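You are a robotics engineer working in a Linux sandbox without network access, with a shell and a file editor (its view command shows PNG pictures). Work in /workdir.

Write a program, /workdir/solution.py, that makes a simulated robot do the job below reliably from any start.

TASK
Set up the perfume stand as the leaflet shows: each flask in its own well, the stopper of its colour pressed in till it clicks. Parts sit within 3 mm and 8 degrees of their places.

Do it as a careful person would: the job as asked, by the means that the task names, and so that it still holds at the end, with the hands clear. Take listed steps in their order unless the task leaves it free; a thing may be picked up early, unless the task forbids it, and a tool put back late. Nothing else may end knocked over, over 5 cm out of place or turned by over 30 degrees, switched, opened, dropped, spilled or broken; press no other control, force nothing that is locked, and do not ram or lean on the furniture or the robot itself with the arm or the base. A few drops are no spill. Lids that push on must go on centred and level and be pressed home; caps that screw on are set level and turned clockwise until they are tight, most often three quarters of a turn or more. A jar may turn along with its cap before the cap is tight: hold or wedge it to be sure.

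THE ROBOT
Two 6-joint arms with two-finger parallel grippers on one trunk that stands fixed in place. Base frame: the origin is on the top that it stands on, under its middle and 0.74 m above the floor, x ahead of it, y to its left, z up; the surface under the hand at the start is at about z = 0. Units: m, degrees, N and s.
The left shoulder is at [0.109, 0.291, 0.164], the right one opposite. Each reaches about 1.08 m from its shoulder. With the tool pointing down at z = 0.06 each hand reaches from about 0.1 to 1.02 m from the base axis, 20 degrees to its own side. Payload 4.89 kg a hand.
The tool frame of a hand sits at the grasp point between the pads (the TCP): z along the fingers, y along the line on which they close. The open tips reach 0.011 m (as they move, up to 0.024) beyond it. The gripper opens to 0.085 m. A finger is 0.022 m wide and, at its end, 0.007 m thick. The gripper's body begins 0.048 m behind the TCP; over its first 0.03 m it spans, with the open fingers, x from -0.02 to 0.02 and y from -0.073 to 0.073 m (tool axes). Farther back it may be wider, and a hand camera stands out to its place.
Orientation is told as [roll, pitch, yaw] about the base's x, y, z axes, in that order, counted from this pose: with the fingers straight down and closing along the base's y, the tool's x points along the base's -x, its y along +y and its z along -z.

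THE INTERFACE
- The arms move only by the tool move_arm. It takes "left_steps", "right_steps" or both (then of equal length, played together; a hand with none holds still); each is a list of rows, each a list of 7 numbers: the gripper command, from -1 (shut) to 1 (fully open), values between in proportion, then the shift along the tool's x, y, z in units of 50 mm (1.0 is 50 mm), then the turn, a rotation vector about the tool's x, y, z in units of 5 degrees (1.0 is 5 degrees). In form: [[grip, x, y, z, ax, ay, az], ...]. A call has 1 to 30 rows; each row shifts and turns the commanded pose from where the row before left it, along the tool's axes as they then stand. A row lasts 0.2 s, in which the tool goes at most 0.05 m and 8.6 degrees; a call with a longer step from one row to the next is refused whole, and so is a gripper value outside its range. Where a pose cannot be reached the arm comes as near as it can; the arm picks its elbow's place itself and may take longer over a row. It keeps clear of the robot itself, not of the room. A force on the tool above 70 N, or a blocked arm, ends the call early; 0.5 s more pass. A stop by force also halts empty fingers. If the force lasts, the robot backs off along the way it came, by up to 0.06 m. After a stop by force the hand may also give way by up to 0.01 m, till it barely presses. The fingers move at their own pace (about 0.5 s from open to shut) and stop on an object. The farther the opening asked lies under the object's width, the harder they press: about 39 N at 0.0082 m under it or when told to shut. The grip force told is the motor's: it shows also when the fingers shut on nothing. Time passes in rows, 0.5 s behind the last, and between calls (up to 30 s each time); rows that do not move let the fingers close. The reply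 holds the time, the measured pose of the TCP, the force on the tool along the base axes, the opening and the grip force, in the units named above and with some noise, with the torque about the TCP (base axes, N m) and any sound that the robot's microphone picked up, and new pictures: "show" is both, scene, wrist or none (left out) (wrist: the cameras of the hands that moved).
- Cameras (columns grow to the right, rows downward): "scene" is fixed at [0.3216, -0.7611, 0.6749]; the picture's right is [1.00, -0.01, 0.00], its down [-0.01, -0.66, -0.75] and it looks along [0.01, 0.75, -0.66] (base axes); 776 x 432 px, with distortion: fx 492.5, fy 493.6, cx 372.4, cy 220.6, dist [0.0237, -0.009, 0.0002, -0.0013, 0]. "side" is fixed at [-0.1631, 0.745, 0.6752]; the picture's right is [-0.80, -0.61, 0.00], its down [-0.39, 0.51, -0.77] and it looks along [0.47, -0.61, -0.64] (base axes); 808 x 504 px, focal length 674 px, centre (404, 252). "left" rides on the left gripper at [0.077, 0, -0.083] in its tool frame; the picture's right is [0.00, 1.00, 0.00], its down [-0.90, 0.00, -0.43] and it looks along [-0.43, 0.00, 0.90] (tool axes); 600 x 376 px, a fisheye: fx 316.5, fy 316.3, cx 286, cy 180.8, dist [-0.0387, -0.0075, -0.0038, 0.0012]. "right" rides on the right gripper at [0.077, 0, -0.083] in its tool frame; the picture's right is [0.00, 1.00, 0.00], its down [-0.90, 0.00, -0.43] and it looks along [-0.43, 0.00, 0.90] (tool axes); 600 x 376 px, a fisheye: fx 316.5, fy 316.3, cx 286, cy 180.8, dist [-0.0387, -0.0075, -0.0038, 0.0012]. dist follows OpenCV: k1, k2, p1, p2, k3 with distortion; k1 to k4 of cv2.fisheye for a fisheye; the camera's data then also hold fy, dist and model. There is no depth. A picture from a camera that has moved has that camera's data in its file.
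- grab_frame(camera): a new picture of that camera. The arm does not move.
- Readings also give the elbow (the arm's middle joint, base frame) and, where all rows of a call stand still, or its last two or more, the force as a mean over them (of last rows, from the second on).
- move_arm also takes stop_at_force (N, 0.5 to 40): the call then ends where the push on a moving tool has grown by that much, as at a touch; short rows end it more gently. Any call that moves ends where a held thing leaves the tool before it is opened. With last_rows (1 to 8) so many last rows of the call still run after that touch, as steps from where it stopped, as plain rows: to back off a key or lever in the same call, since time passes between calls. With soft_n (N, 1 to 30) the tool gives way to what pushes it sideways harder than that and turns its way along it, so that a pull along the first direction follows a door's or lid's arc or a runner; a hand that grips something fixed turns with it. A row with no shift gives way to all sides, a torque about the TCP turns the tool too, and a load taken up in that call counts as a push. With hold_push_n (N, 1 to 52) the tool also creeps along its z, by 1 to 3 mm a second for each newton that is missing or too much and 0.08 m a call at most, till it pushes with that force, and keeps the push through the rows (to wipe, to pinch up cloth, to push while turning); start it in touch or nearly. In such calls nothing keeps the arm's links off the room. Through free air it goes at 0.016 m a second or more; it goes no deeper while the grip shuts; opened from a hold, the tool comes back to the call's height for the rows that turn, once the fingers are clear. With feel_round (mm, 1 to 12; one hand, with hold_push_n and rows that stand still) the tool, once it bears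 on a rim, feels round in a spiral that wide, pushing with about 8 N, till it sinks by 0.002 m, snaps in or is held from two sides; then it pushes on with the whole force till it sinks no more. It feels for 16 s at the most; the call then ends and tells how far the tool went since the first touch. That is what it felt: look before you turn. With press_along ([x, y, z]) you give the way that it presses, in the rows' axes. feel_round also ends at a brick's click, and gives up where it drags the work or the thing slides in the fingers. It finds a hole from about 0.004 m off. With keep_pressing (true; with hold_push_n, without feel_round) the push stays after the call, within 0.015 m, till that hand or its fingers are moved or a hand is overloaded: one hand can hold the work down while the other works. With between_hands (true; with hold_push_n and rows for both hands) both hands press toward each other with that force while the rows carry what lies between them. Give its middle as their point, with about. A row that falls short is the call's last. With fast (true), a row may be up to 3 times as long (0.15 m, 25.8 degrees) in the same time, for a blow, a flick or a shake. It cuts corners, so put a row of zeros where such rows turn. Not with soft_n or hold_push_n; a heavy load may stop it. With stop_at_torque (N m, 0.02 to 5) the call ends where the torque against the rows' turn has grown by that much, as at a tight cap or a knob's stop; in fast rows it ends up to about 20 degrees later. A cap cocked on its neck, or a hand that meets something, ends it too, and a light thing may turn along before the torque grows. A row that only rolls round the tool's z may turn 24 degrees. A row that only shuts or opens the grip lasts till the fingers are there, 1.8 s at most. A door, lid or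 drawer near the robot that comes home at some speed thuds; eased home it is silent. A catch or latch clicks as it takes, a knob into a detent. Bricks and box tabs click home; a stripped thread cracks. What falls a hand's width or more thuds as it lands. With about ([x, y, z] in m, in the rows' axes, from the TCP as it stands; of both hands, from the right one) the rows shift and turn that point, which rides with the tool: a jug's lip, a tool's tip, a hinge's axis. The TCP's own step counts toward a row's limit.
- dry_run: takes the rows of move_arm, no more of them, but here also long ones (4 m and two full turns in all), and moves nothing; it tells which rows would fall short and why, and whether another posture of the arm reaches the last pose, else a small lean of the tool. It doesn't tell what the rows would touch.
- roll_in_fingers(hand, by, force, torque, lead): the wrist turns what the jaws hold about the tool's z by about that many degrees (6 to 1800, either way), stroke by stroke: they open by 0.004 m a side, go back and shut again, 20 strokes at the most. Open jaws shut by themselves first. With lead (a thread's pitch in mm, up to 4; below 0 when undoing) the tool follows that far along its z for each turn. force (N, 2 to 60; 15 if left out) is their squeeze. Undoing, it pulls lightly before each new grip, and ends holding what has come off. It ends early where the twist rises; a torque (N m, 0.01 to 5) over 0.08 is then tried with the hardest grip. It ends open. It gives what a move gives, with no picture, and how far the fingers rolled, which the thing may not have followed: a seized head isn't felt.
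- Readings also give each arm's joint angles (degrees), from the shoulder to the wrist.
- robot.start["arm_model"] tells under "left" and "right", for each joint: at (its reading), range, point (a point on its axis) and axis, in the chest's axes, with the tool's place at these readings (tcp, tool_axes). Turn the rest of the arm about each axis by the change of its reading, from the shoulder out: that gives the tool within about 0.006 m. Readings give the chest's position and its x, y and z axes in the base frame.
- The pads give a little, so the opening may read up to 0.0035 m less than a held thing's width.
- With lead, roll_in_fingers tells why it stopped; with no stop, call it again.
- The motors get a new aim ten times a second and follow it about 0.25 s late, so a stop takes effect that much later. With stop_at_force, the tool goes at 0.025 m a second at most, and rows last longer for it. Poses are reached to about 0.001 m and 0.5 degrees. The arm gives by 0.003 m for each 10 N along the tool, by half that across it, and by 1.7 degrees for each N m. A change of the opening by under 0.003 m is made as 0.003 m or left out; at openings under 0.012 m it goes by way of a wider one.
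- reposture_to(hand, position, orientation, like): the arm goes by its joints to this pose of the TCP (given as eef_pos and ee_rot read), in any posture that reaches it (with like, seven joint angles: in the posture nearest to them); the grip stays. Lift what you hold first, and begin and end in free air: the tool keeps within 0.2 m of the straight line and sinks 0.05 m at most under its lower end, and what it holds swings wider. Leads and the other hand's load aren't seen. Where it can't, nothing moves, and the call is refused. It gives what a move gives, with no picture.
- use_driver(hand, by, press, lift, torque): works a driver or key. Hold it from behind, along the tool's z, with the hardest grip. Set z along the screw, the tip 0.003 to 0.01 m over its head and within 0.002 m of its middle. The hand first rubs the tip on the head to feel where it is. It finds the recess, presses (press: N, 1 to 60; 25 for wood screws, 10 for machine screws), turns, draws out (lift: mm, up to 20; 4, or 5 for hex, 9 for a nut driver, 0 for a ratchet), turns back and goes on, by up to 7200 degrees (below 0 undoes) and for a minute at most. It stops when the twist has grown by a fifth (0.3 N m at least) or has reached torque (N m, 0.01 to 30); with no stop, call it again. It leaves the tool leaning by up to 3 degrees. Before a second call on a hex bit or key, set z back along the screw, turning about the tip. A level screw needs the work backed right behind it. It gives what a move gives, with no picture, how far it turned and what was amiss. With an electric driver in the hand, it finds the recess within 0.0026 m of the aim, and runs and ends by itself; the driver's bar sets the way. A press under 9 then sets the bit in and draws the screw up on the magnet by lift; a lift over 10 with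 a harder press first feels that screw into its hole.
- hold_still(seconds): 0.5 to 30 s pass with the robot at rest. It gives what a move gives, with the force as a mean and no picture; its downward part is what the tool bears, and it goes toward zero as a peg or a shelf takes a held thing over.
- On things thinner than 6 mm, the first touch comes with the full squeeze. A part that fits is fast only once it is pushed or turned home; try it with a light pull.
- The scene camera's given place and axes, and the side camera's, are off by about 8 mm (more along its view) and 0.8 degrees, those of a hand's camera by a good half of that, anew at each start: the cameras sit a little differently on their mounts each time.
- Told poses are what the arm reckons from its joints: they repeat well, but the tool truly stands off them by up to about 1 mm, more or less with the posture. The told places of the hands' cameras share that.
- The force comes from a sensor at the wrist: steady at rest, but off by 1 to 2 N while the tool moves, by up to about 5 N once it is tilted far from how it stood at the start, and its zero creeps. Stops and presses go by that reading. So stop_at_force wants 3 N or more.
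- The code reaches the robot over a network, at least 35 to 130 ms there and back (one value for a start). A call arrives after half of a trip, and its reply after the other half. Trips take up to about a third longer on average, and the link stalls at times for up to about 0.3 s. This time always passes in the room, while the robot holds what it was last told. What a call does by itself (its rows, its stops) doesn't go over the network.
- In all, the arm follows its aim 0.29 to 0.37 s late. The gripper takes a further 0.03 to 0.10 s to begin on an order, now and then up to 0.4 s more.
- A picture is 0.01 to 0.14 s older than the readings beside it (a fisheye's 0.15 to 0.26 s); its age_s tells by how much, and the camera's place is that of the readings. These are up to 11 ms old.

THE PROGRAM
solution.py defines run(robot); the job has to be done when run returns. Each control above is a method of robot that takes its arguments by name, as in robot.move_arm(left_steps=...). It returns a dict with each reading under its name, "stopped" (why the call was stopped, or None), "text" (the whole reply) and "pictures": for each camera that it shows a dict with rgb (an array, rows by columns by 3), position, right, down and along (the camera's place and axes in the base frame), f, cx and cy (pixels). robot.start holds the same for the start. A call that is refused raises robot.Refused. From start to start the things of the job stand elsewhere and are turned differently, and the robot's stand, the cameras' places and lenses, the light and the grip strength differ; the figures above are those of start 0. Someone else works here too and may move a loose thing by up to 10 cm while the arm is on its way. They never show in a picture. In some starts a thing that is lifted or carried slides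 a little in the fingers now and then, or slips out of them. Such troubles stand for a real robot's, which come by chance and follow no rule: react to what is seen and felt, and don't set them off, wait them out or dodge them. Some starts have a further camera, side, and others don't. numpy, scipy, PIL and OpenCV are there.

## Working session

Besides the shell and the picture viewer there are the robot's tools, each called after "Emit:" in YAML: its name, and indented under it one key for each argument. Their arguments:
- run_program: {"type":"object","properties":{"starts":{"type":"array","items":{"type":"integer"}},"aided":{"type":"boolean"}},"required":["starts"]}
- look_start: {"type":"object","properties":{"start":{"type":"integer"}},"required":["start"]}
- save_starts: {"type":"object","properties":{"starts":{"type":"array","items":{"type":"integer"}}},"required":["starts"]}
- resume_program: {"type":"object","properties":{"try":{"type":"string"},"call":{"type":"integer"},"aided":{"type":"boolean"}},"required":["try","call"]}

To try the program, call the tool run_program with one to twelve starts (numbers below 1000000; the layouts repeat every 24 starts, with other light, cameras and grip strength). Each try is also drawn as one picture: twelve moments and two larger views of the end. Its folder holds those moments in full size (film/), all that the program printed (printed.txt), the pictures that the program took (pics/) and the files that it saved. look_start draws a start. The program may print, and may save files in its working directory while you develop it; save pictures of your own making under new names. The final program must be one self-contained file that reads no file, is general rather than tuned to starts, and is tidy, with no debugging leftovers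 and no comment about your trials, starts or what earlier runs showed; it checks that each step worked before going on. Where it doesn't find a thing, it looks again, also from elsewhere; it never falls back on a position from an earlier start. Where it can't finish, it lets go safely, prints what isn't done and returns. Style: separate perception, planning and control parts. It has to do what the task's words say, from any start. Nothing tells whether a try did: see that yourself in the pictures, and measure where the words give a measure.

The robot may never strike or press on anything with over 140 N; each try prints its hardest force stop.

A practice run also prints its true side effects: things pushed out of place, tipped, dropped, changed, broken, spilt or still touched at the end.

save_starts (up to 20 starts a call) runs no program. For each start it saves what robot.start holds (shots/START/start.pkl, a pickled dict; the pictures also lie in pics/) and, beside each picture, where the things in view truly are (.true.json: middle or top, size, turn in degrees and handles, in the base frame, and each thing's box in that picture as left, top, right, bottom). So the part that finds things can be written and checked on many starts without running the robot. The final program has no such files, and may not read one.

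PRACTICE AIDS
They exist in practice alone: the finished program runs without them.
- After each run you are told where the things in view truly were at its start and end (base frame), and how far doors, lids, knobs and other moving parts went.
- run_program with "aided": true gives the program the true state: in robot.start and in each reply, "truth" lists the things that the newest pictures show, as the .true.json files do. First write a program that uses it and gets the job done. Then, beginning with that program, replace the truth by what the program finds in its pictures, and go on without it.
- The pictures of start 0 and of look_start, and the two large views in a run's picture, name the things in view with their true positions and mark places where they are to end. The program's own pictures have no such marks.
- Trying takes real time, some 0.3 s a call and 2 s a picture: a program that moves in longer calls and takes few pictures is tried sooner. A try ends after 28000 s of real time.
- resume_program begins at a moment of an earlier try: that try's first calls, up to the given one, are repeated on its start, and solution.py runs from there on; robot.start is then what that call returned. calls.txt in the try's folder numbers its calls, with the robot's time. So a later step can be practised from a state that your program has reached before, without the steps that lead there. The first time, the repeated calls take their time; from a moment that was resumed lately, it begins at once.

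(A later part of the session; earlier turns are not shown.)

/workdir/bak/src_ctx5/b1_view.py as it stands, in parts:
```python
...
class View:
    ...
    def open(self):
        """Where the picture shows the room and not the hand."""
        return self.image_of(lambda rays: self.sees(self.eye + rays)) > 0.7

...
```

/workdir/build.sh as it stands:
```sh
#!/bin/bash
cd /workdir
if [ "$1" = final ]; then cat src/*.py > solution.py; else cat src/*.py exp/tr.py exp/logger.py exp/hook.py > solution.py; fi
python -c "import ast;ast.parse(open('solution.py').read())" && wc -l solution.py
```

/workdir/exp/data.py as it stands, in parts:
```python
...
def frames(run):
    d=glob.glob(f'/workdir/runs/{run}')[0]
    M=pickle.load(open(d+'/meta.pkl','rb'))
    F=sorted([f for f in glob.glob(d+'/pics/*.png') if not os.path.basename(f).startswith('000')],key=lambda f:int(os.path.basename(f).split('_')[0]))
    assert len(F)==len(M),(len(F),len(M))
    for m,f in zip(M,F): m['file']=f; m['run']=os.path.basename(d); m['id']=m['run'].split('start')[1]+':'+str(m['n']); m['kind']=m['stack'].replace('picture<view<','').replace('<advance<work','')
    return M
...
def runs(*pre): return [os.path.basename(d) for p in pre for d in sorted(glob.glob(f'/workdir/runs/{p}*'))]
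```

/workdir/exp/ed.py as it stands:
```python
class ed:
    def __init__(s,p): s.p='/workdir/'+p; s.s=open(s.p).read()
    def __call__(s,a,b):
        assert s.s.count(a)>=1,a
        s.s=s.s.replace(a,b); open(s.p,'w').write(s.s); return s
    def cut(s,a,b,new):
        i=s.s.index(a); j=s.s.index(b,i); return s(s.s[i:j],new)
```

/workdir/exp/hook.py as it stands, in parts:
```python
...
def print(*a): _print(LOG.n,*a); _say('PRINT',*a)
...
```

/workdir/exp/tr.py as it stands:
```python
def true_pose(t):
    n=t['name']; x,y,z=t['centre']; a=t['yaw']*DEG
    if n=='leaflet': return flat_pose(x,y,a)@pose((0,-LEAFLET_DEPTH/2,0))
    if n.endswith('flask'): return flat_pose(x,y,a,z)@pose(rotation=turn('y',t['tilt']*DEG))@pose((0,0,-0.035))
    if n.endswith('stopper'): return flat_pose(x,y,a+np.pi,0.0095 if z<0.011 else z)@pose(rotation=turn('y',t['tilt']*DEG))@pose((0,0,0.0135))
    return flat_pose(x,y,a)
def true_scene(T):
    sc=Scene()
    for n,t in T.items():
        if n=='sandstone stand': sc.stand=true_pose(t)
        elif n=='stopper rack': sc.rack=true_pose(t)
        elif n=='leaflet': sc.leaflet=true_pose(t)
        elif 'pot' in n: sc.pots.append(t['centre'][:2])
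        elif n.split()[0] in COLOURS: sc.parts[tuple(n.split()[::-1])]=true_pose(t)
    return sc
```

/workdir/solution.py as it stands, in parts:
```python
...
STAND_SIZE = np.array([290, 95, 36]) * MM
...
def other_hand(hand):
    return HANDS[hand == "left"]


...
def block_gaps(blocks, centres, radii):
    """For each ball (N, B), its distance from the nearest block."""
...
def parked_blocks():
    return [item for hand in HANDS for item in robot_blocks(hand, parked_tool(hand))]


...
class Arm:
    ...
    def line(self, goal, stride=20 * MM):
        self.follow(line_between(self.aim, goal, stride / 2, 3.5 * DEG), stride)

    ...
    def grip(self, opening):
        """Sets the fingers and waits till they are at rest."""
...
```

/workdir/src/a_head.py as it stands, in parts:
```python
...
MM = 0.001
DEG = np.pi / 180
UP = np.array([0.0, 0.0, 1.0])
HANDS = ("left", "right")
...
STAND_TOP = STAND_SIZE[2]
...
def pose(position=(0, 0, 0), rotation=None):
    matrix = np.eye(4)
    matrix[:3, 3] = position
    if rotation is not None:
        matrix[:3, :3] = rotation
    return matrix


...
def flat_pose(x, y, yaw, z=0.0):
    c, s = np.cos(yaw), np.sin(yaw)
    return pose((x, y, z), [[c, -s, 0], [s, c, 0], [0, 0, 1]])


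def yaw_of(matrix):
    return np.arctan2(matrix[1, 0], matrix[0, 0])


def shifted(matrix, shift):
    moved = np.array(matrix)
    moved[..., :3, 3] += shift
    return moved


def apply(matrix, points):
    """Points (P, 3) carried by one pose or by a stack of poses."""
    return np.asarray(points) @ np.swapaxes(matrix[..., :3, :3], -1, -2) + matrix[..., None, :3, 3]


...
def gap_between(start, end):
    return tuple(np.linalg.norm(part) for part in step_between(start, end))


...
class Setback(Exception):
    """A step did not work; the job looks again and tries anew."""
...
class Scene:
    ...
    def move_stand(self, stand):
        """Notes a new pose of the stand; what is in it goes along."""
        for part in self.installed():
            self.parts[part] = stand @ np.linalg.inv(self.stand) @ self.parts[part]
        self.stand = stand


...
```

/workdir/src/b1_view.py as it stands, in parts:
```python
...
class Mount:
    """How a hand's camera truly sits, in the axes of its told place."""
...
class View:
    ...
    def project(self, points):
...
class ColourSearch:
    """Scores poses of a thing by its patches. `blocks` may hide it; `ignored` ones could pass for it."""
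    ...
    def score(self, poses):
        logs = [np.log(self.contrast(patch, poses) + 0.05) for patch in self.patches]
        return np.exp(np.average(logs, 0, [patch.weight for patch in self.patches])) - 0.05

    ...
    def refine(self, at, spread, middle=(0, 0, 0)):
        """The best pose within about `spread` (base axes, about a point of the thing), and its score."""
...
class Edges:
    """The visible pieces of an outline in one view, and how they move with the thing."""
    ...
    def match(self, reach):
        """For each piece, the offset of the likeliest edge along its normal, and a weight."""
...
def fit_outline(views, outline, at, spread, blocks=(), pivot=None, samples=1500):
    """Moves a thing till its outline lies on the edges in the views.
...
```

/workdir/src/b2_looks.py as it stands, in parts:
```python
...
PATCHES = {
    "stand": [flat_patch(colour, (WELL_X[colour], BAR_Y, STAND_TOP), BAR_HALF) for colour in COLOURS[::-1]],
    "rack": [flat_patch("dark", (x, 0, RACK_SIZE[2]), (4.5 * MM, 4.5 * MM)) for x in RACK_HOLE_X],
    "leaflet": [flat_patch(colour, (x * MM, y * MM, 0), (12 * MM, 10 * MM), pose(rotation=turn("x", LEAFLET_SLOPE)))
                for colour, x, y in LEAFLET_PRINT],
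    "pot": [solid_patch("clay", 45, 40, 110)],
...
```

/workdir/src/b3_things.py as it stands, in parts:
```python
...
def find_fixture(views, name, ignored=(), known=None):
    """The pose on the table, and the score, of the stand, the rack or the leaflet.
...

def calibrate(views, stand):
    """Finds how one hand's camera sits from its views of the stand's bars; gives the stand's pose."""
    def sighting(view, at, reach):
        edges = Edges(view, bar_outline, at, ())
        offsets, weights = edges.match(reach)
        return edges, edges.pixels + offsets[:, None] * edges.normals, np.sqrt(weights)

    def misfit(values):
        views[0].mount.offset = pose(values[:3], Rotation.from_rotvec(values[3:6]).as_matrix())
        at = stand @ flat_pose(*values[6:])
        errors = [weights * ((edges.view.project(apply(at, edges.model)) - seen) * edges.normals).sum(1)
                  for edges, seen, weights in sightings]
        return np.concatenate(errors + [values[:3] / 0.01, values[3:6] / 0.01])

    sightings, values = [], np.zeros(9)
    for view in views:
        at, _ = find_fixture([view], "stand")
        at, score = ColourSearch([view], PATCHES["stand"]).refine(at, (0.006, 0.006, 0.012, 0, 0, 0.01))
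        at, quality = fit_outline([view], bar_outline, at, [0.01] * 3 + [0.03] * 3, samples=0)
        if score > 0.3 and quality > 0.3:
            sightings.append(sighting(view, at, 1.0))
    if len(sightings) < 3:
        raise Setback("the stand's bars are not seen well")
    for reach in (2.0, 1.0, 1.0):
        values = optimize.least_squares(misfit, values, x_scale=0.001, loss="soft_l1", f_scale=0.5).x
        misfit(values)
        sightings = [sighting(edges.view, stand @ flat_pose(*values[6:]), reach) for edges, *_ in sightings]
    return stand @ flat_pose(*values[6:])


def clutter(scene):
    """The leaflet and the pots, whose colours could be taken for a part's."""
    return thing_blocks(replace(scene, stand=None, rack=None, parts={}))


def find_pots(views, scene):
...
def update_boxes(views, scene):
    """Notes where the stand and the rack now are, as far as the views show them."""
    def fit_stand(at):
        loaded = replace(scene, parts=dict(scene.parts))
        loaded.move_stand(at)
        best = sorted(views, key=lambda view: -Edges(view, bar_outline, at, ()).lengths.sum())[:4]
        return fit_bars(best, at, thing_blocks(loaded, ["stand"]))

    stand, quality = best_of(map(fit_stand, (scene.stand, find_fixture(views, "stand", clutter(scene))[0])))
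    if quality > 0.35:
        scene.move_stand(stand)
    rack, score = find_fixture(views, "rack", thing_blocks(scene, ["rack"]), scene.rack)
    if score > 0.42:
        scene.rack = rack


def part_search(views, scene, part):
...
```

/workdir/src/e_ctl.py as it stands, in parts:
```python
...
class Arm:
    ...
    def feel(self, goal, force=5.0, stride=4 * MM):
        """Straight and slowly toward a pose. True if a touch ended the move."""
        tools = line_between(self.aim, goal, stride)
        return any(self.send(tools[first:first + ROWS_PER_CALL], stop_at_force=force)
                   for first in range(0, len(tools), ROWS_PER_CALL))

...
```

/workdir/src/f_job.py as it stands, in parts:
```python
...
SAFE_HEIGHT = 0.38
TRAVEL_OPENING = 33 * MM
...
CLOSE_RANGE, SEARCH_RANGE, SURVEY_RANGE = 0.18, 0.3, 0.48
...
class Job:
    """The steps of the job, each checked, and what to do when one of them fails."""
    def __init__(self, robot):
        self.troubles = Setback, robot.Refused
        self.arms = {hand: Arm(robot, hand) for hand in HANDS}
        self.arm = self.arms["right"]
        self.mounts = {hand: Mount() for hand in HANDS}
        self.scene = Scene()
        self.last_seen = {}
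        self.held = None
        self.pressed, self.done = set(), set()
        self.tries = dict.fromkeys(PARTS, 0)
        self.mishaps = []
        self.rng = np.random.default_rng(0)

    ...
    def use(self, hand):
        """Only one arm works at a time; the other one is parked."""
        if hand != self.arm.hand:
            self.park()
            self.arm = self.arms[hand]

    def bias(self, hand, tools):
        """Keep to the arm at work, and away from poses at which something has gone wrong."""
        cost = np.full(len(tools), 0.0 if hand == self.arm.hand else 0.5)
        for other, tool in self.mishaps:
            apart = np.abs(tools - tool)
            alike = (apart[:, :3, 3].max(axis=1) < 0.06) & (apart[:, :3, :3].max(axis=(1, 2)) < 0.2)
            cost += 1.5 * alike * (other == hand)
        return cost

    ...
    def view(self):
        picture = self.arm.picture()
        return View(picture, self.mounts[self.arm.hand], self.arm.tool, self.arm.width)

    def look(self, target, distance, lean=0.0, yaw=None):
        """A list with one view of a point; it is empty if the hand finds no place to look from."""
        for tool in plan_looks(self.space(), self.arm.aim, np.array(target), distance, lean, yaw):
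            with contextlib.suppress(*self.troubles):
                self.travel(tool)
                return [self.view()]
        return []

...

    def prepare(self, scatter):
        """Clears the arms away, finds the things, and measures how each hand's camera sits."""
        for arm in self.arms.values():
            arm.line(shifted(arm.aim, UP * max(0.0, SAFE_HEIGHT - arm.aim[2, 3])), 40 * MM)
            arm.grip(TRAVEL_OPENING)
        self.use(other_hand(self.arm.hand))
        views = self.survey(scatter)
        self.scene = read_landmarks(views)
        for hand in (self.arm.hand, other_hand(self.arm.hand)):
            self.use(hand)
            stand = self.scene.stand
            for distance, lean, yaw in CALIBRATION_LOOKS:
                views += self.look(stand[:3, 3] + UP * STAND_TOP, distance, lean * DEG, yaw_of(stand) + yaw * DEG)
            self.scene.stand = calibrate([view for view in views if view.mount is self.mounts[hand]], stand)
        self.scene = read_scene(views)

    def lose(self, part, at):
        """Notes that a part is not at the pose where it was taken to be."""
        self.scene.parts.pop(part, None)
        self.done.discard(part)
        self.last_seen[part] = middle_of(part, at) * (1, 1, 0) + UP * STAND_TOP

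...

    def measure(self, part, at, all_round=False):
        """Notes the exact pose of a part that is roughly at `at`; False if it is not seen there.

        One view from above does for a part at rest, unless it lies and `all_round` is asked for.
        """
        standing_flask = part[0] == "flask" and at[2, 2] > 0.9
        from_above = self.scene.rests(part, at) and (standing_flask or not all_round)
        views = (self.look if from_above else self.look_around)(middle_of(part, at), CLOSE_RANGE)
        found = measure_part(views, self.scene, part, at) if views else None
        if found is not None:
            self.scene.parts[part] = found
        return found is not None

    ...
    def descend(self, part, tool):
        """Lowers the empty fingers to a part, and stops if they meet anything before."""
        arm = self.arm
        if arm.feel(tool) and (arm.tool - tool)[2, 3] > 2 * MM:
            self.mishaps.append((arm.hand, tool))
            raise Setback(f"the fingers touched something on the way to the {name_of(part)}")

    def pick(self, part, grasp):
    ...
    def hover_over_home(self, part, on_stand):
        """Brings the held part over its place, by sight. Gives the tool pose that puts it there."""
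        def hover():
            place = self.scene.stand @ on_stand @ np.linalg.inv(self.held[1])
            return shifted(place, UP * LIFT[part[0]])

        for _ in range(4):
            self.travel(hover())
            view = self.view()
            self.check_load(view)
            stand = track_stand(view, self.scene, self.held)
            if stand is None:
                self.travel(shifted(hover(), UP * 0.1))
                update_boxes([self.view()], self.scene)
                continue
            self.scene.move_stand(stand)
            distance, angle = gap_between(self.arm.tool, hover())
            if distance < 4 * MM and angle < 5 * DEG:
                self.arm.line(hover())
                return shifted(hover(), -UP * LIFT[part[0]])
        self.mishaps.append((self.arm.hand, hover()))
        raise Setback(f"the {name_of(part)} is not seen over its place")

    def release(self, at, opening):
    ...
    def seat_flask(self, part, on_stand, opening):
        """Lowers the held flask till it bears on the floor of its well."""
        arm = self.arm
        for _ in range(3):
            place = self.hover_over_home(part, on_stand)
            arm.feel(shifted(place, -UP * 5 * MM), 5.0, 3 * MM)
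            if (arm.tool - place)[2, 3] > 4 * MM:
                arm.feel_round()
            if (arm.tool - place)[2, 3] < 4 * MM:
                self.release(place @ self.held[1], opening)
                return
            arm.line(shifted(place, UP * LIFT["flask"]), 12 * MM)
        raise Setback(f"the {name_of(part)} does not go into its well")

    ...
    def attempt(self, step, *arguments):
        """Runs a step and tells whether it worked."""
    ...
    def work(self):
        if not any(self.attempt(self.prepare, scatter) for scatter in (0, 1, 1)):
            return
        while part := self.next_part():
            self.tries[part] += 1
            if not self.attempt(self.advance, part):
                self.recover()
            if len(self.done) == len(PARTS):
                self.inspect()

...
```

View /workdir/v/a.png

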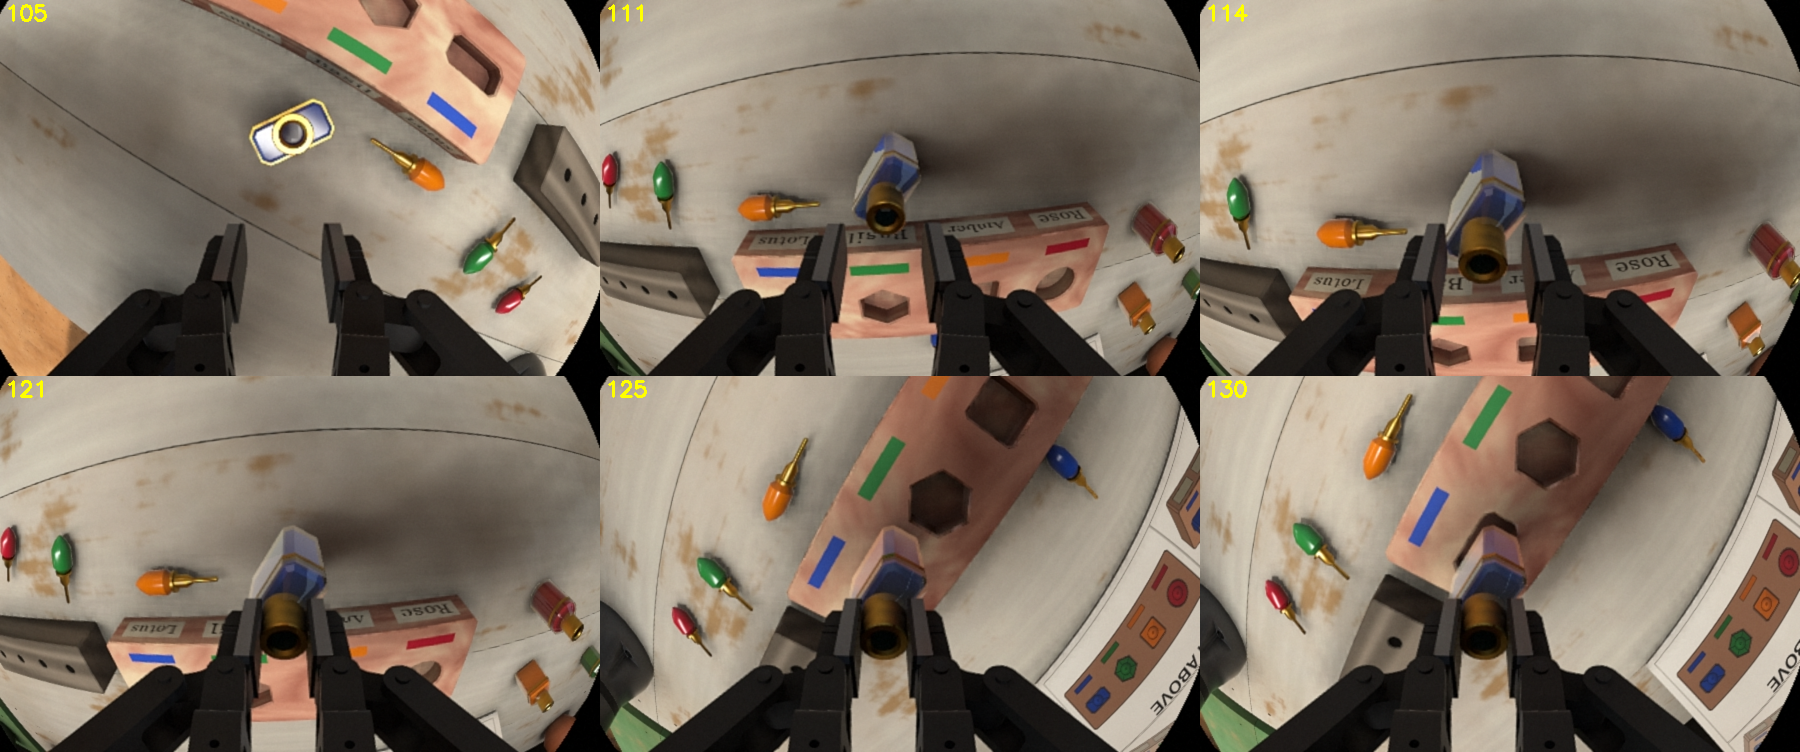

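```bash
cd /workdir && export OMP_NUM_THREADS=1 && grep -h "seat_flask" runs/01[78]*/log.txt runs/02[12]*/log.txt | grep stop_at_force | awk '{print /stopped|push/ ? "touch":"none"}' | sort | uniq -c; grep -h "seat_flask" runs/018_start63/log.txt | grep -E "stop_at_force|feel_round" | cut -c1-260 | head -5; cat > /tmp/e.py <<'E'
import sys; sys.path.insert(0,'exp')
from ed import ed
e=ed('src/b3_things.py')
e('''    return stand @ flat_pose(*values[6:])


def clutter''','''    stand = stand @ flat_pose(*values[6:])
    if any(ColourSearch([edges.view], PATCHES["stand"]).score(stand[None])[0] < 0.15 for edges, *_ in sightings):
        views[0].mount.offset = pose()
        raise Setback("the views of the stand do not agree")
    return stand


def clutter''')
e('''    """Notes where the stand and the rack now are, as far as the views show them."""''','''    """Notes where the stand and the rack now are, as far as the views show them. True if the stand is seen."""''')
e('''    if quality > 0.35:
        scene.move_stand(stand)
''','''    if stand_seen := quality > 0.35:
        scene.move_stand(stand)
''')
e('''        scene.rack = rack
''','''        scene.rack = rack
    return stand_seen
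''')
e=ed('src/f_job.py')
e('''    def measure(self, part''','''    def search_stand(self):
        """Looks for the stand around where it last was, from one side after another."""
        stand = self.scene.stand
        for distance, yaw in itertools.product((SEARCH_RANGE, SURVEY_RANGE), (90, -90)):
            views = self.look(stand[:3, 3] + UP * STAND_TOP, distance, 0.0, yaw_of(stand) + yaw * DEG)
            if views and update_boxes(views, self.scene):
                return
        raise Setback("the stand is not found")

    def measure(self, part''')
e('''                update_boxes([self.view()], self.scene)
                continue
''','''                if not update_boxes([self.view()], self.scene):
                    self.search_stand()
                continue
''')
e('''        self.mishaps.append((self.arm.hand, hover()))
''','''        self.mishaps.append((self.arm.hand, hover()))
        self.done.discard(("flask", part[1]))
''')
e('''            arm.feel(shifted(place, -UP * 5 * MM), 5.0, 3 * MM)
''','''            touched = arm.feel(shifted(place, -UP * 7 * MM), 5.0, 3 * MM)
''')
e('''            if (arm.tool - place)[2, 3] < 4 * MM:
''','''            if touched and (arm.tool - place)[2, 3] < 4 * MM:
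''')
e('''            self.mishaps.append((arm.hand, tool))
            raise Setback(f"the fingers touched''','''            self.mishaps.append((arm.hand, tool))
            self.lose(part, self.scene.parts[part])
            raise Setback(f"the fingers touched''')
E
python /tmp/e.py; cat > /tmp/t7.py <<'E'
exec(open('/workdir/exp/dev.py').read())
rng=np.random.default_rng(0)
_s=ColourSearch.score; L=[]
def sc(s,p):
    r=_s(s,p)
    if sys._getframe(1).f_code.co_name=='<genexpr>': L.append(r[0])
    return r
ColourSearch.score=sc
for r in runs('017','018','019','021'):
    M=[m for m in frames(r) if 'prepare' in m['kind']]; T=true_scene(M[-1]['T']); o=r
    for h in HANDS:
        G=[m for m in M if m['cam']==h]; o+=' |'
        for d in (0,.01,.02,.08):
            mt=Mount(); V=[view(m,mt) for m in G]; k=rng.integers(5,9); a=rng.uniform(0,7); L.clear()
            for v in V[k:]: v.told=shifted(v.told,(d*np.cos(a),d*np.sin(a),0))
            try: st=calibrate(V,T.stand@flat_pose(.005,-.005,.01)); o+=f" ok({min(L):.2f},{gap_between(mt.offset,G[-1]['mount'])[0]*1000:.1f})"
            except Setback: o+=f' no({min(L):.2f})'
    print(o,flush=True)
E
python /tmp/t7.py
```

```text
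     99 touch
103 t=172.0 l n=14 {'stop_at_force': 5.0} [0.3212, 0.0614, 0.0946] [0.4, 0.3, -16.5] F=[0.2, 0.2, 0.8] w=0.0188  stopped in row 14 (left hand): the force on the tool changed by as much as was asked; the commanded pose now lies on the row's line, as far along a
131 t=204.1 l n=14 {'stop_at_force': 5.0} [0.326, 0.2014, 0.0951] [-0.4, 0.3, -3.2] F=[0.3, 0.3, 1.5] w=0.0192  stopped in row 14 (left hand): the force on the tool changed by as much as was asked; the commanded pose now lies on the row's line, as far along as
161 t=239.5 l n=14 {'stop_at_force': 5.0} [0.3235, 0.1314, 0.0945] [-0.1, -0.5, -107.6] F=[0.5, -0.7, 0.2] w=0.0188  stopped in row 14 (left hand): the force on the tool changed by as much as was asked; the commanded pose now lies on the row's line, as far alo
191 t=284.7 r n=14 {'stop_at_force': 5.0} [0.3193, -0.0089, 0.0952] [0.1, 0.2, 72.2] F=[-1.2, 0.3, -0.4] w=0.0188  stopped in row 14 (right hand): the force on the tool changed by as much as was asked; the commanded pose now lies on the row's line, as far alon
017_start46 | ok(0.38,0.0) ok(0.36,7.6) no(0.00) no(0.00) | ok(0.81,0.0) ok(0.47,3.1) no(0.10) ok(0.81,0.2)
017_start52 | ok(0.80,0.0) no(0.00) no(0.00) no(0.00) | ok(0.38,0.0) ok(0.47,5.3) ok(0.25,1.0) no(0.01)
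017_start53 | ok(0.77,0.0) ok(0.74,4.4) ok(0.25,0.1) no(0.00) | ok(0.76,0.0) ok(0.64,3.0) ok(0.22,9.8) no(0.00)
017_start54 | ok(0.38,0.0) ok(0.32,8.2) no(0.11) no(0.00) | ok(0.31,0.0) ok(0.30,2.5) no(0.08) no(0.03)Traceback (most recent call last):
  File "/tmp/t7.py", line 16, in <module>
    try: st=calibrate(V,T.stand@flat_pose(.005,-.005,.01)); o+=f" ok({min(L):.2f},{gap_between(mt.offset,G[-1]['mount'])[0]*1000:.1f})"
            ~~~~~~~~~^^^^^^^^^^^^^^^^^^^^^^^^^^^^^^^^^^^^^
  File "/workdir/src/b3_things.py", line 50, in calibrate
    sightings = [sighting(edges.view, stand @ flat_pose(*values[6:]), reach) for edges, *_ in sightings]
                 ~~~~~~~~^^^^^^^^^^^^^^^^^^^^^^^^^^^^^^^^^^^^^^^^^^^^^^^^^^^
  File "/workdir/src/b3_things.py", line 28, in sighting
    offsets, weights = edges.match(reach)
                       ~~~~~~~~~~~^^^^^^^
  File "/workdir/src/b1_view.py", line 252, in match
    found = sample(edge_map(self.view), self.pixels[:, None] + steps[:, None] * self.normals[:, None])
  File "/workdir/src/b1_view.py", line 19, in sample
    return cv2.remap(image, pixels.astype(np.float32), None, cv2.INTER_LINEAR)
           ~~~~~~~~~^^^^^^^^^^^^^^^^^^^^^^^^^^^^^^^^^^^^^^^^^^^^^^^^^^^^^^^^^^
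cv2.error: OpenCV(4.12.0) /io/opencv/modules/imgproc/src/imgwarp.cpp:1703: error: (-215:Assertion failed) !_map1.empty() in function 'remap'
```

```bash
cd /workdir && export OMP_NUM_THREADS=1 && cat > /tmp/e.py <<'E'
import sys; sys.path.insert(0,'exp')
from ed import ed
e=ed('src/b3_things.py')
e.cut('def calibrate(','def clutter(','''def calibrate(views, stand):
    """Finds how one hand's camera sits from its views of the stand's bars; gives the stand's pose."""
    def sighting(view, at, reach):
        edges = Edges(view, bar_outline, at, ())
        offsets, weights = edges.match(reach)
        return edges, edges.pixels + offsets[:, None] * edges.normals, np.sqrt(weights)

    def pixel_errors(values):
        views[0].mount.offset = pose(values[:3], Rotation.from_rotvec(values[3:6]).as_matrix())
        at = stand @ flat_pose(*values[6:])
        return [weights * ((edges.view.project(apply(at, edges.model)) - seen) * edges.normals).sum(axis=1)
                for edges, seen, weights in sightings]

    def misfit(values):
        return np.concatenate(pixel_errors(values) + [values[:6] / 0.01])

    sightings, values = [], np.zeros(9)
    for view in views:
        at, _ = find_fixture([view], "stand")
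        at, score = ColourSearch([view], PATCHES["stand"]).refine(at, (0.006, 0.006, 0.012, 0, 0, 0.01))
        at, quality = fit_outline([view], bar_outline, at, [0.01] * 3 + [0.03] * 3, samples=0)
        if score > 0.3 and quality > 0.3:
            sightings.append(sighting(view, at, 1.0))
    if len(sightings) < 3:
        raise Setback("the stand's bars are not seen well")
    for reach in (2.0, 1.0, 1.0):
        values = optimize.least_squares(misfit, values, x_scale=0.001, loss="soft_l1", f_scale=0.5).x
        if DBG(max(np.sqrt(np.mean(errors**2)) for errors in pixel_errors(values))) > 1.5:
            views[0].mount.offset = pose()
            raise Setback("the views of the stand do not agree")
        sightings = [sighting(edges.view, stand @ flat_pose(*values[6:]), reach) for edges, *_ in sightings]
    return stand @ flat_pose(*values[6:])


''')
E
python /tmp/e.py; cat > /tmp/t7.py <<'E'
exec(open('/workdir/exp/dev.py').read())
rng=np.random.default_rng(0); L=[]
def DBG(x): L.append(x); return x
for r in runs('017','018','019','020','021','022')[:-1]:
    M=[m for m in frames(r) if 'prepare' in m['kind']]; T=true_scene(M[-1]['T']); o=r
    for h in HANDS:
        G=[m for m in M if m['cam']==h]; o+=' |'
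        for d in (0,.01,.025):
            mt=Mount(); V=[view(m,mt) for m in G]; k=rng.integers(5,9); a=rng.uniform(0,7); L.clear()
            for v in V[k:]: v.told=shifted(v.told,(d*np.cos(a),d*np.sin(a),0))
            try: st=calibrate(V,T.stand@flat_pose(.005,-.005,.01)); o+=f" {max(L):.2f},{gap_between(mt.offset,G[-1]['mount'])[0]*1000:.0f}"
            except Setback: o+=f' no{max(L):.1f}'
    print(o,flush=True)
E
python /tmp/t7.py
```

```text
017_start46 | 0.42,0 no1.7 no2.2 | 0.42,0 no1.5 no6.7
017_start52 | 0.33,0 no8.1 no8.3 | 0.37,0 no10.6 no1.6
017_start53 | 0.29,0 no5.2 no4.8 | 0.46,0 no3.2 no4.3
017_start54 | 0.28,0 no8.3 no15.1 | 0.50,0 no2.6 no5.6
017_start55 | 0.55,0 no2.5 no6.8 | 0.47,0 no1.8 no5.9
017_start56 | 0.41,0 no5.9 no4.7 | 0.37,0 no2.4 no4.7
017_start58 | 0.30,0 no3.5 no13.2 | 0.42,0 no3.2 no10.9
017_start59 | 0.41,0 no2.3 no17.5 | 0.34,0 no2.4 no4.0
018_start63 | 0.37,0 no5.5 no4.0 | 0.40,0 no1.8 no17.0
018_start64 | 0.49,0 no2.5 no2.6 | 0.30,0 no5.3 no24.3
018_start65 | 0.30,0 no8.6 no4.0 | 0.45,0 no3.7 no3.1
018_start66 | 0.31,0 no3.9 no19.5 | 0.40,0 no3.0 no7.9
018_start67 | 0.27,0 1.42,3 no4.5 | 0.48,0 no1.7 no17.9
018_start68 | 0.40,0 no1.6 no8.4 | 0.30,0 no1.7 no12.0
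018_start69 | 0.36,0 no4.8 no13.3 | 0.36,0 no5.8 no15.4
018_start76 | 0.45,0 no3.2 no10.0 | 0.49,0 1.19,7 no4.6
019_start70 | 0.52,0 no2.2 no6.5 | 0.37,0 no1.8 no5.0
019_start71 | 0.28,0 no2.7 no3.5 | 0.44,0 no2.5 no4.0
019_start72 | 0.44,0 no3.6 no5.5 | 0.39,0 no3.1 no8.9
019_start73 | 0.37,0 no4.0 no8.1 | 0.38,0 no1.8 no15.3
019_start74 | 0.37,0 no6.0 no4.5 | 0.39,0 no3.0 no18.8
019_start75 | 0.34,0 no1.6 no16.9 | 0.53,0 1.30,6 no6.2
020_start77 | 0.44,0 no5.2 no8.8 | 0.37,0 no1.9 no4.8
020_start78 | 0.34,0 no2.2 no6.4 | 0.50,0 no2.4 no5.2
020_start79 | 0.35,0 no8.9 no9.6 | 0.35,0 no3.2 no5.5
020_start80 | 0.35,0 no1.7 no3.8 | 0.41,0 no1.8 no6.8
020_start81 | 0.26,0 no1.7 no6.0 | 0.54,0 1.47,5 no3.1
020_start82 | 0.38,0 no1.8 no13.7 | 0.44,0 no1.9 no24.3
021_start100 | 0.48,0 no8.1 no5.8 | 0.41,0 no8.2 no11.9
021_start102 | 0.36,0 no2.1 no5.9 | 0.44,0 no2.2 no3.9
022_start83 | 0.38,0 no2.8 no3.9 | 0.50,0 no2.1 no12.7
022_start84 | 0.50,0 no7.4 no4.9 | 0.40,0 no2.7 no7.9
022_start85 | 0.30,0 no2.3 no21.1 | 0.33,0 no1.7 no8.9
022_start86 | 0.37,0 no5.7 no3.9 | 0.32,0 1.33,5 no5.3
022_start87 | 0.33,0 no1.5 no9.0 | 0.45,0 no1.9 no16.1
```

```bash
cd /workdir && cat > /tmp/e.py <<'E'
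import sys; sys.path.insert(0,'exp')
from ed import ed
e=ed('src/b3_things.py')
e('DBG(max(np.sqrt(np.mean(errors**2)) for errors in pixel_errors(values))) > 1.5','max(np.mean(errors**2) for errors in pixel_errors(values)) > 1.0')
e=ed('src/f_job.py')
e('''    def prepare(self, scatter):
        """Clears the arms away, finds the things, and measures how each hand's camera sits."""
        for arm in self.arms.values():
            arm.line(shifted(arm.aim, UP * max(0.0, SAFE_HEIGHT - arm.aim[2, 3])), 40 * MM)
            arm.grip(TRAVEL_OPENING)
        self.use(other_hand(self.arm.hand))
''','''    def prepare(self, scatter):
        """Finds the things, and measures how each hand's camera sits."""
''')
e('''    def bias(self, hand, tools):''','''    def clear_away(self):
        """Lifts both hands well above the table and parks one of them."""
        for arm in self.arms.values():
            arm.line(shifted(arm.aim, UP * max(0.0, SAFE_HEIGHT - arm.aim[2, 3])), 40 * MM)
            arm.grip(TRAVEL_OPENING)
        self.use(other_hand(self.arm.hand))

    def bias(self, hand, tools):''')
e('''        if not any(self.attempt(self.prepare, scatter) for scatter in (0, 1, 1)):
''','''        self.attempt(self.clear_away)
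        if not any(self.attempt(self.prepare, scatter) for scatter in (0, 0.3, 1, 1)):
''')
e('Setback, robot.Refused\n','Setback, robot.Refused, cv2.error, np.linalg.LinAlgError\n')
E
python /tmp/e.py; cat exp/faults.py; cat > exp/faults2.py <<'E'

_hov=Job.hover_over_home; _prs=Job.press; _K=[]; _R=[]
def _shift(s,along,across):
    if not _R: _R.append(np.random.default_rng(int(abs(s.scene.stand[0,3])*1e7)))
    r=_R[0]
    for _ in range(40):
        d=s.scene.stand[:3,:3]@np.array([r.choice([-1,1])*r.uniform(*along),r.choice([-1,1])*r.uniform(*across),0])
        P=apply(shifted(s.scene.stand,d),np.array(list(itertools.product(np.linspace(-.5,.5,11),(-.5,.5),[.3])))*STAND_SIZE)
        if block_gaps(clutter(s.scene)+parked_blocks(),P,0.).min()>.002: break
    else: d=d*0
    s.scene.move_stand(shifted(s.scene.stand,d)); print('FAULT stand',np.round(d,3)); return d
def _h(s,part,on):
    first=part not in _K
    if first: _K.append(part)
    k=len(_K) if first else 0
    if k==1: _shift(s,(.05,.085),(.0,.06))
    if k==5: _shift(s,(0,.07),(.06,.07))
    place=_hov(s,part,on)
    if k in(2,3):
        d=_shift(s,(0,.005),(.08,.1) if k==2 else (.025,.03))
        s.arm.line(shifted(s.arm.aim,UP*.05)); s.arm.line(shifted(s.arm.aim,d)); s.arm.line(shifted(s.arm.aim,-UP*.05)); place=shifted(place,d)
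    return place
def _p(s,part):
    if len(_K)==6 and len(_R)==1: _shift(s,(0,.03),(.05,.06)); _R.append(0)
    return _prs(s,part)
Job.hover_over_home=_h; Job.press=_p
E
./build.sh; cat exp/faults2.py >> solution.py
```

```text
_send=Arm.send; _F={}
class _Opener:
    def __init__(s,r,g): s.r,s.g=r,g
    def move_arm(s,**k):
        for row in list(k.values())[0][-3:]: row[0]=s.g
        return s.r.move_arm(**k)
def _faulty(s,tools,**o):
    if not _F: _F.update(rng=np.random.default_rng(int(abs(s.robot.start['pictures']['left']['f'])*1000)),n={'flask':1,'stopper':0})
    r=_F['rng']
    if JOB.held and len(tools)>5 and not o and _F['n'][JOB.held[0][0]]<3 and r.random()<0.75 and JOB.tries[JOB.held[0]]<3:
        _F['n'][JOB.held[0][0]]+=1; k=int(r.integers(4,min(len(tools),22)+1))
        R=s.robot; s.robot=_Opener(R,2*(s.width+0.012)/FULL_OPENING-1); _send(s,tools[:k]); s.robot=R
        _say('PRINT FAULT',JOB.held[0],np.round((s.tool@JOB.held[1])[:3,3],3))
        _send(s,[s.aim]*2)
        return 'stopped: dropped on purpose'
    return _send(s,tools,**o)
Arm.send=_faulty
2060 solution.py
```

Emit:
run_program:
  starts: [125,89,90,91]
  aided: true

```text
start 125: the program ran to its end; ended at 925 s after 581 calls; force stops 0; side effects: none; picture: runs/025_start125/film.png
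truly, at the start (base frame, m): sandstone stand middle [0.3, 0.02, 0.018], turned -90.0 degrees; red flask middle [0.281, 0.25, 0.035], turned -53.0 degrees; orange flask middle [0.4, 0.282, 0.035], turned -56.0 degrees; green flask middle [0.428, 0.461, 0.035], turned -69.0 degrees; blue flask middle [0.206, -0.005, 0.035], turned -35.0 degrees; red stopper middle [0.192, -0.275, 0.01], turned -34.0 degrees; orange stopper middle [0.228, -0.086, 0.01], turned 91.0 degrees; green stopper middle [0.213, -0.193, 0.01], turned -17.0 degrees; blue stopper middle [0.401, 0.032, 0.01], turned -1.0 degrees; leaflet middle [0.601, 0.071, 0.133], turned -80.0 degrees; clay pot middle [0.66, 0.54, 0.046], turned -90.0 degrees; stopper rack middle [0.3, -0.28, 0.02], turned -90.0 degrees; clay pot middle [0.64, -0.5, 0.046], turned -90.0 degrees
truly, at the end (base frame, m): sandstone stand middle [0.3, 0.02, 0.018], turned -90.0 degrees; red flask middle [0.308, 0.125, 0.054], turned -65.0 degrees; orange flask middle [0.308, 0.054, 0.054], turned -90.0 degrees; green flask middle [0.308, -0.016, 0.054], turned -150.0 degrees; blue flask middle [0.308, -0.085, 0.054], turned -90.0 degrees; red stopper middle [0.308, 0.125, 0.09], turned -103.0 degrees; orange stopper middle [0.308, 0.054, 0.09], turned -25.0 degrees; green stopper middle [0.308, -0.016, 0.09], turned 36.0 degrees; blue stopper middle [0.308, -0.085, 0.09], turned -139.0 degrees
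99 FAULT stand [0.052 0.066 0.   ]
139 FAULT stand [0.089 0.003 0.   ]
194 FAULT stand [-0.025 -0.002  0.   ]
264 Setback: the red stopper is no longer where it was.
311 FAULT stand [-0.07   0.053  0.   ]
405 FAULT stand [-0.05   0.003  0.   ]
409 Setback: the blue stopper is no longer where it was.
581 The perfume stand is set up.

start 89: the program ran to its end; ended at 1021 s after 646 calls; force stops 0; side effects: none; picture: runs/025_start89/film.png
truly, at the start (base frame, m): sandstone stand middle [0.358, 0.07, 0.018], turned 110.0 degrees; red flask middle [0.43, 0.413, 0.035], turned 45.0 degrees; orange flask middle [0.285, 0.304, 0.035], turned -134.0 degrees; green flask middle [0.399, 0.303, 0.035], turned 131.0 degrees; blue flask middle [0.157, 0.25, 0.035], turned -75.0 degrees; red stopper middle [0.236, -0.161, 0.01], turned 130.0 degrees; orange stopper middle [0.216, -0.321, 0.01], turned -95.0 degrees; green stopper middle [0.18, -0.088, 0.01], turned 142.0 degrees; blue stopper middle [0.225, -0.245, 0.01], turned 138.0 degrees; leaflet middle [0.608, 0.149, 0.133], turned -86.0 degrees; clay pot middle [0.64, -0.45, 0.046], turned -90.0 degrees; clay pot middle [0.66, 0.59, 0.046], turned -90.0 degrees; stopper rack middle [0.3, -0.23, 0.02], turned -90.0 degrees
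truly, at the end (base frame, m): sandstone stand middle [0.362, 0.082, 0.018], turned 111.0 degrees; red flask middle [0.391, -0.019, 0.054], turned -25.0 degrees; orange flask middle [0.366, 0.046, 0.054], turned 111.0 degrees; green flask middle [0.341, 0.112, 0.054], turned 111.0 degrees; blue flask middle [0.317, 0.177, 0.054], turned -70.0 degrees; red stopper middle [0.391, -0.019, 0.09], turned -168.0 degrees; orange stopper middle [0.366, 0.046, 0.09], turned -177.0 degrees; green stopper middle [0.341, 0.112, 0.09], turned -117.0 degrees; blue stopper middle [0.317, 0.177, 0.09], turned -165.0 degrees
97 FAULT stand [0.011 0.075 0.   ]
139 FAULT stand [-0.089 -0.033  0.   ]
201 Setback: the left arm stopped in row 6 (left hand): the held thing left the tool.
245 Setback: the right arm stopped in row 4 (right hand): the held thing left the tool.
382 FAULT stand [0.059 0.024 0.   ]
478 FAULT stand [-0.053 -0.01   0.   ]
482 Setback: the red stopper is no longer where it was.
646 The perfume stand is set up.

start 90: the program ran to its end; ended at 985 s after 624 calls; force stops 0; side effects: none; picture: runs/025_start90/film.png
truly, at the start (base frame, m): sandstone stand middle [0.39, -0.058, 0.018], turned -98.0 degrees; red flask middle [0.149, 0.255, 0.035], turned 130.0 degrees; orange flask middle [0.23, 0.061, 0.035], turned -41.0 degrees; green flask middle [0.435, 0.224, 0.035], turned 179.0 degrees; blue flask middle [0.271, 0.241, 0.035], turned -88.0 degrees; red stopper middle [0.238, -0.269, 0.01], turned -159.0 degrees; orange stopper middle [0.192, -0.318, 0.01], turned -1.0 degrees; green stopper middle [0.244, -0.188, 0.01], turned -5.0 degrees; blue stopper middle [0.181, -0.251, 0.01], turned 8.0 degrees; leaflet middle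 [0.61, -0.018, 0.133], turned -89.0 degrees; clay pot middle [0.64, -0.55, 0.046], turned -90.0 degrees; stopper rack middle [0.309, -0.345, 0.02], turned -88.0 degrees; clay pot middle [0.66, 0.49, 0.046], turned -90.0 degrees
truly, at the end (base frame, m): sandstone stand middle [0.39, -0.058, 0.018], turned -98.0 degrees; red flask middle [0.412, 0.045, 0.054], turned 85.0 degrees; orange flask middle [0.403, -0.025, 0.054], turned -8.0 degrees; green flask middle [0.393, -0.094, 0.054], turned 141.0 degrees; blue flask middle [0.384, -0.163, 0.054], turned -99.0 degrees; red stopper middle [0.412, 0.045, 0.09], turned 35.0 degrees; orange stopper middle [0.403, -0.025, 0.09], turned -166.0 degrees; green stopper middle [0.393, -0.094, 0.09], turned 163.0 degrees; blue stopper middle [0.384, -0.163, 0.09], turned -80.0 degrees
100 FAULT stand [-0.013  0.059  0.   ]
149 FAULT stand [-0.083  0.016  0.   ]
201 FAULT stand [0.027 0.001 0.   ]
282 FAULT stand [-0.06   0.024  0.   ]
329 Setback: the blue stopper is no longer where it was.
389 FAULT stand [ 0.051 -0.012  0.   ]
393 Setback: the blue stopper is no longer where it was.
517 Setback: the red stopper is no longer where it was.
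624 The perfume stand is set up.

start 91: the program ran to its end; ended at 1063 s after 656 calls; force stops 0; side effects: none; picture: runs/025_start91/film.png
truly, at the start (base frame, m): sandstone stand middle [0.15, 0.124, 0.018], turned 92.0 degrees; red flask middle [0.343, 0.18, 0.035], turned -129.0 degrees; orange flask middle [0.242, 0.017, 0.035], turned 91.0 degrees; green flask middle [0.329, 0.313, 0.035], turned 162.0 degrees; blue flask middle [0.435, 0.479, 0.035], turned -170.0 degrees; red stopper middle [0.356, -0.156, 0.01], turned 142.0 degrees; orange stopper middle [0.166, -0.242, 0.01], turned 134.0 degrees; green stopper middle [0.345, -0.04, 0.01], turned -139.0 degrees; blue stopper middle [0.221, -0.337, 0.01], turned -97.0 degrees; leaflet middle [0.536, 0.126, 0.133], turned -78.0 degrees; clay pot middle [0.61, 0.64, 0.046], turned -90.0 degrees; clay pot middle [0.59, -0.4, 0.046], turned -90.0 degrees; stopper rack middle [0.25, -0.18, 0.02], turned -90.0 degrees
truly, at the end (base frame, m): sandstone stand middle [0.15, 0.124, 0.018], turned 92.0 degrees; red flask middle [0.145, 0.018, 0.054], turned 149.0 degrees; orange flask middle [0.143, 0.088, 0.054], turned 91.0 degrees; green flask middle [0.141, 0.158, 0.054], turned 91.0 degrees; blue flask middle [0.14, 0.229, 0.054], turned 92.0 degrees; red stopper middle [0.145, 0.018, 0.09], turned 14.0 degrees; orange stopper middle [0.143, 0.088, 0.09], turned -5.0 degrees; green stopper middle [0.141, 0.158, 0.09], turned 17.0 degrees; blue stopper middle [0.14, 0.229, 0.09], turned -169.0 degrees
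95 FAULT stand [0.01  0.063 0.   ]
96 Setback: the left arm stopped in row 8 (left hand): the held thing left the tool.
145 FAULT stand [0.085 0.003 0.   ]
190 Setback: the left arm stopped in row 5 (left hand): the held thing left the tool.
241 FAULT stand [ 0.029 -0.001  0.   ]
333 Setback: the red flask is not seen over its place.
418 FAULT stand [ 0.066 -0.048  0.   ]
484 FAULT stand [ 0.059 -0.025  0.   ]
488 Setback: the green stopper is no longer where it was.
656 The perfume stand is set up.
```

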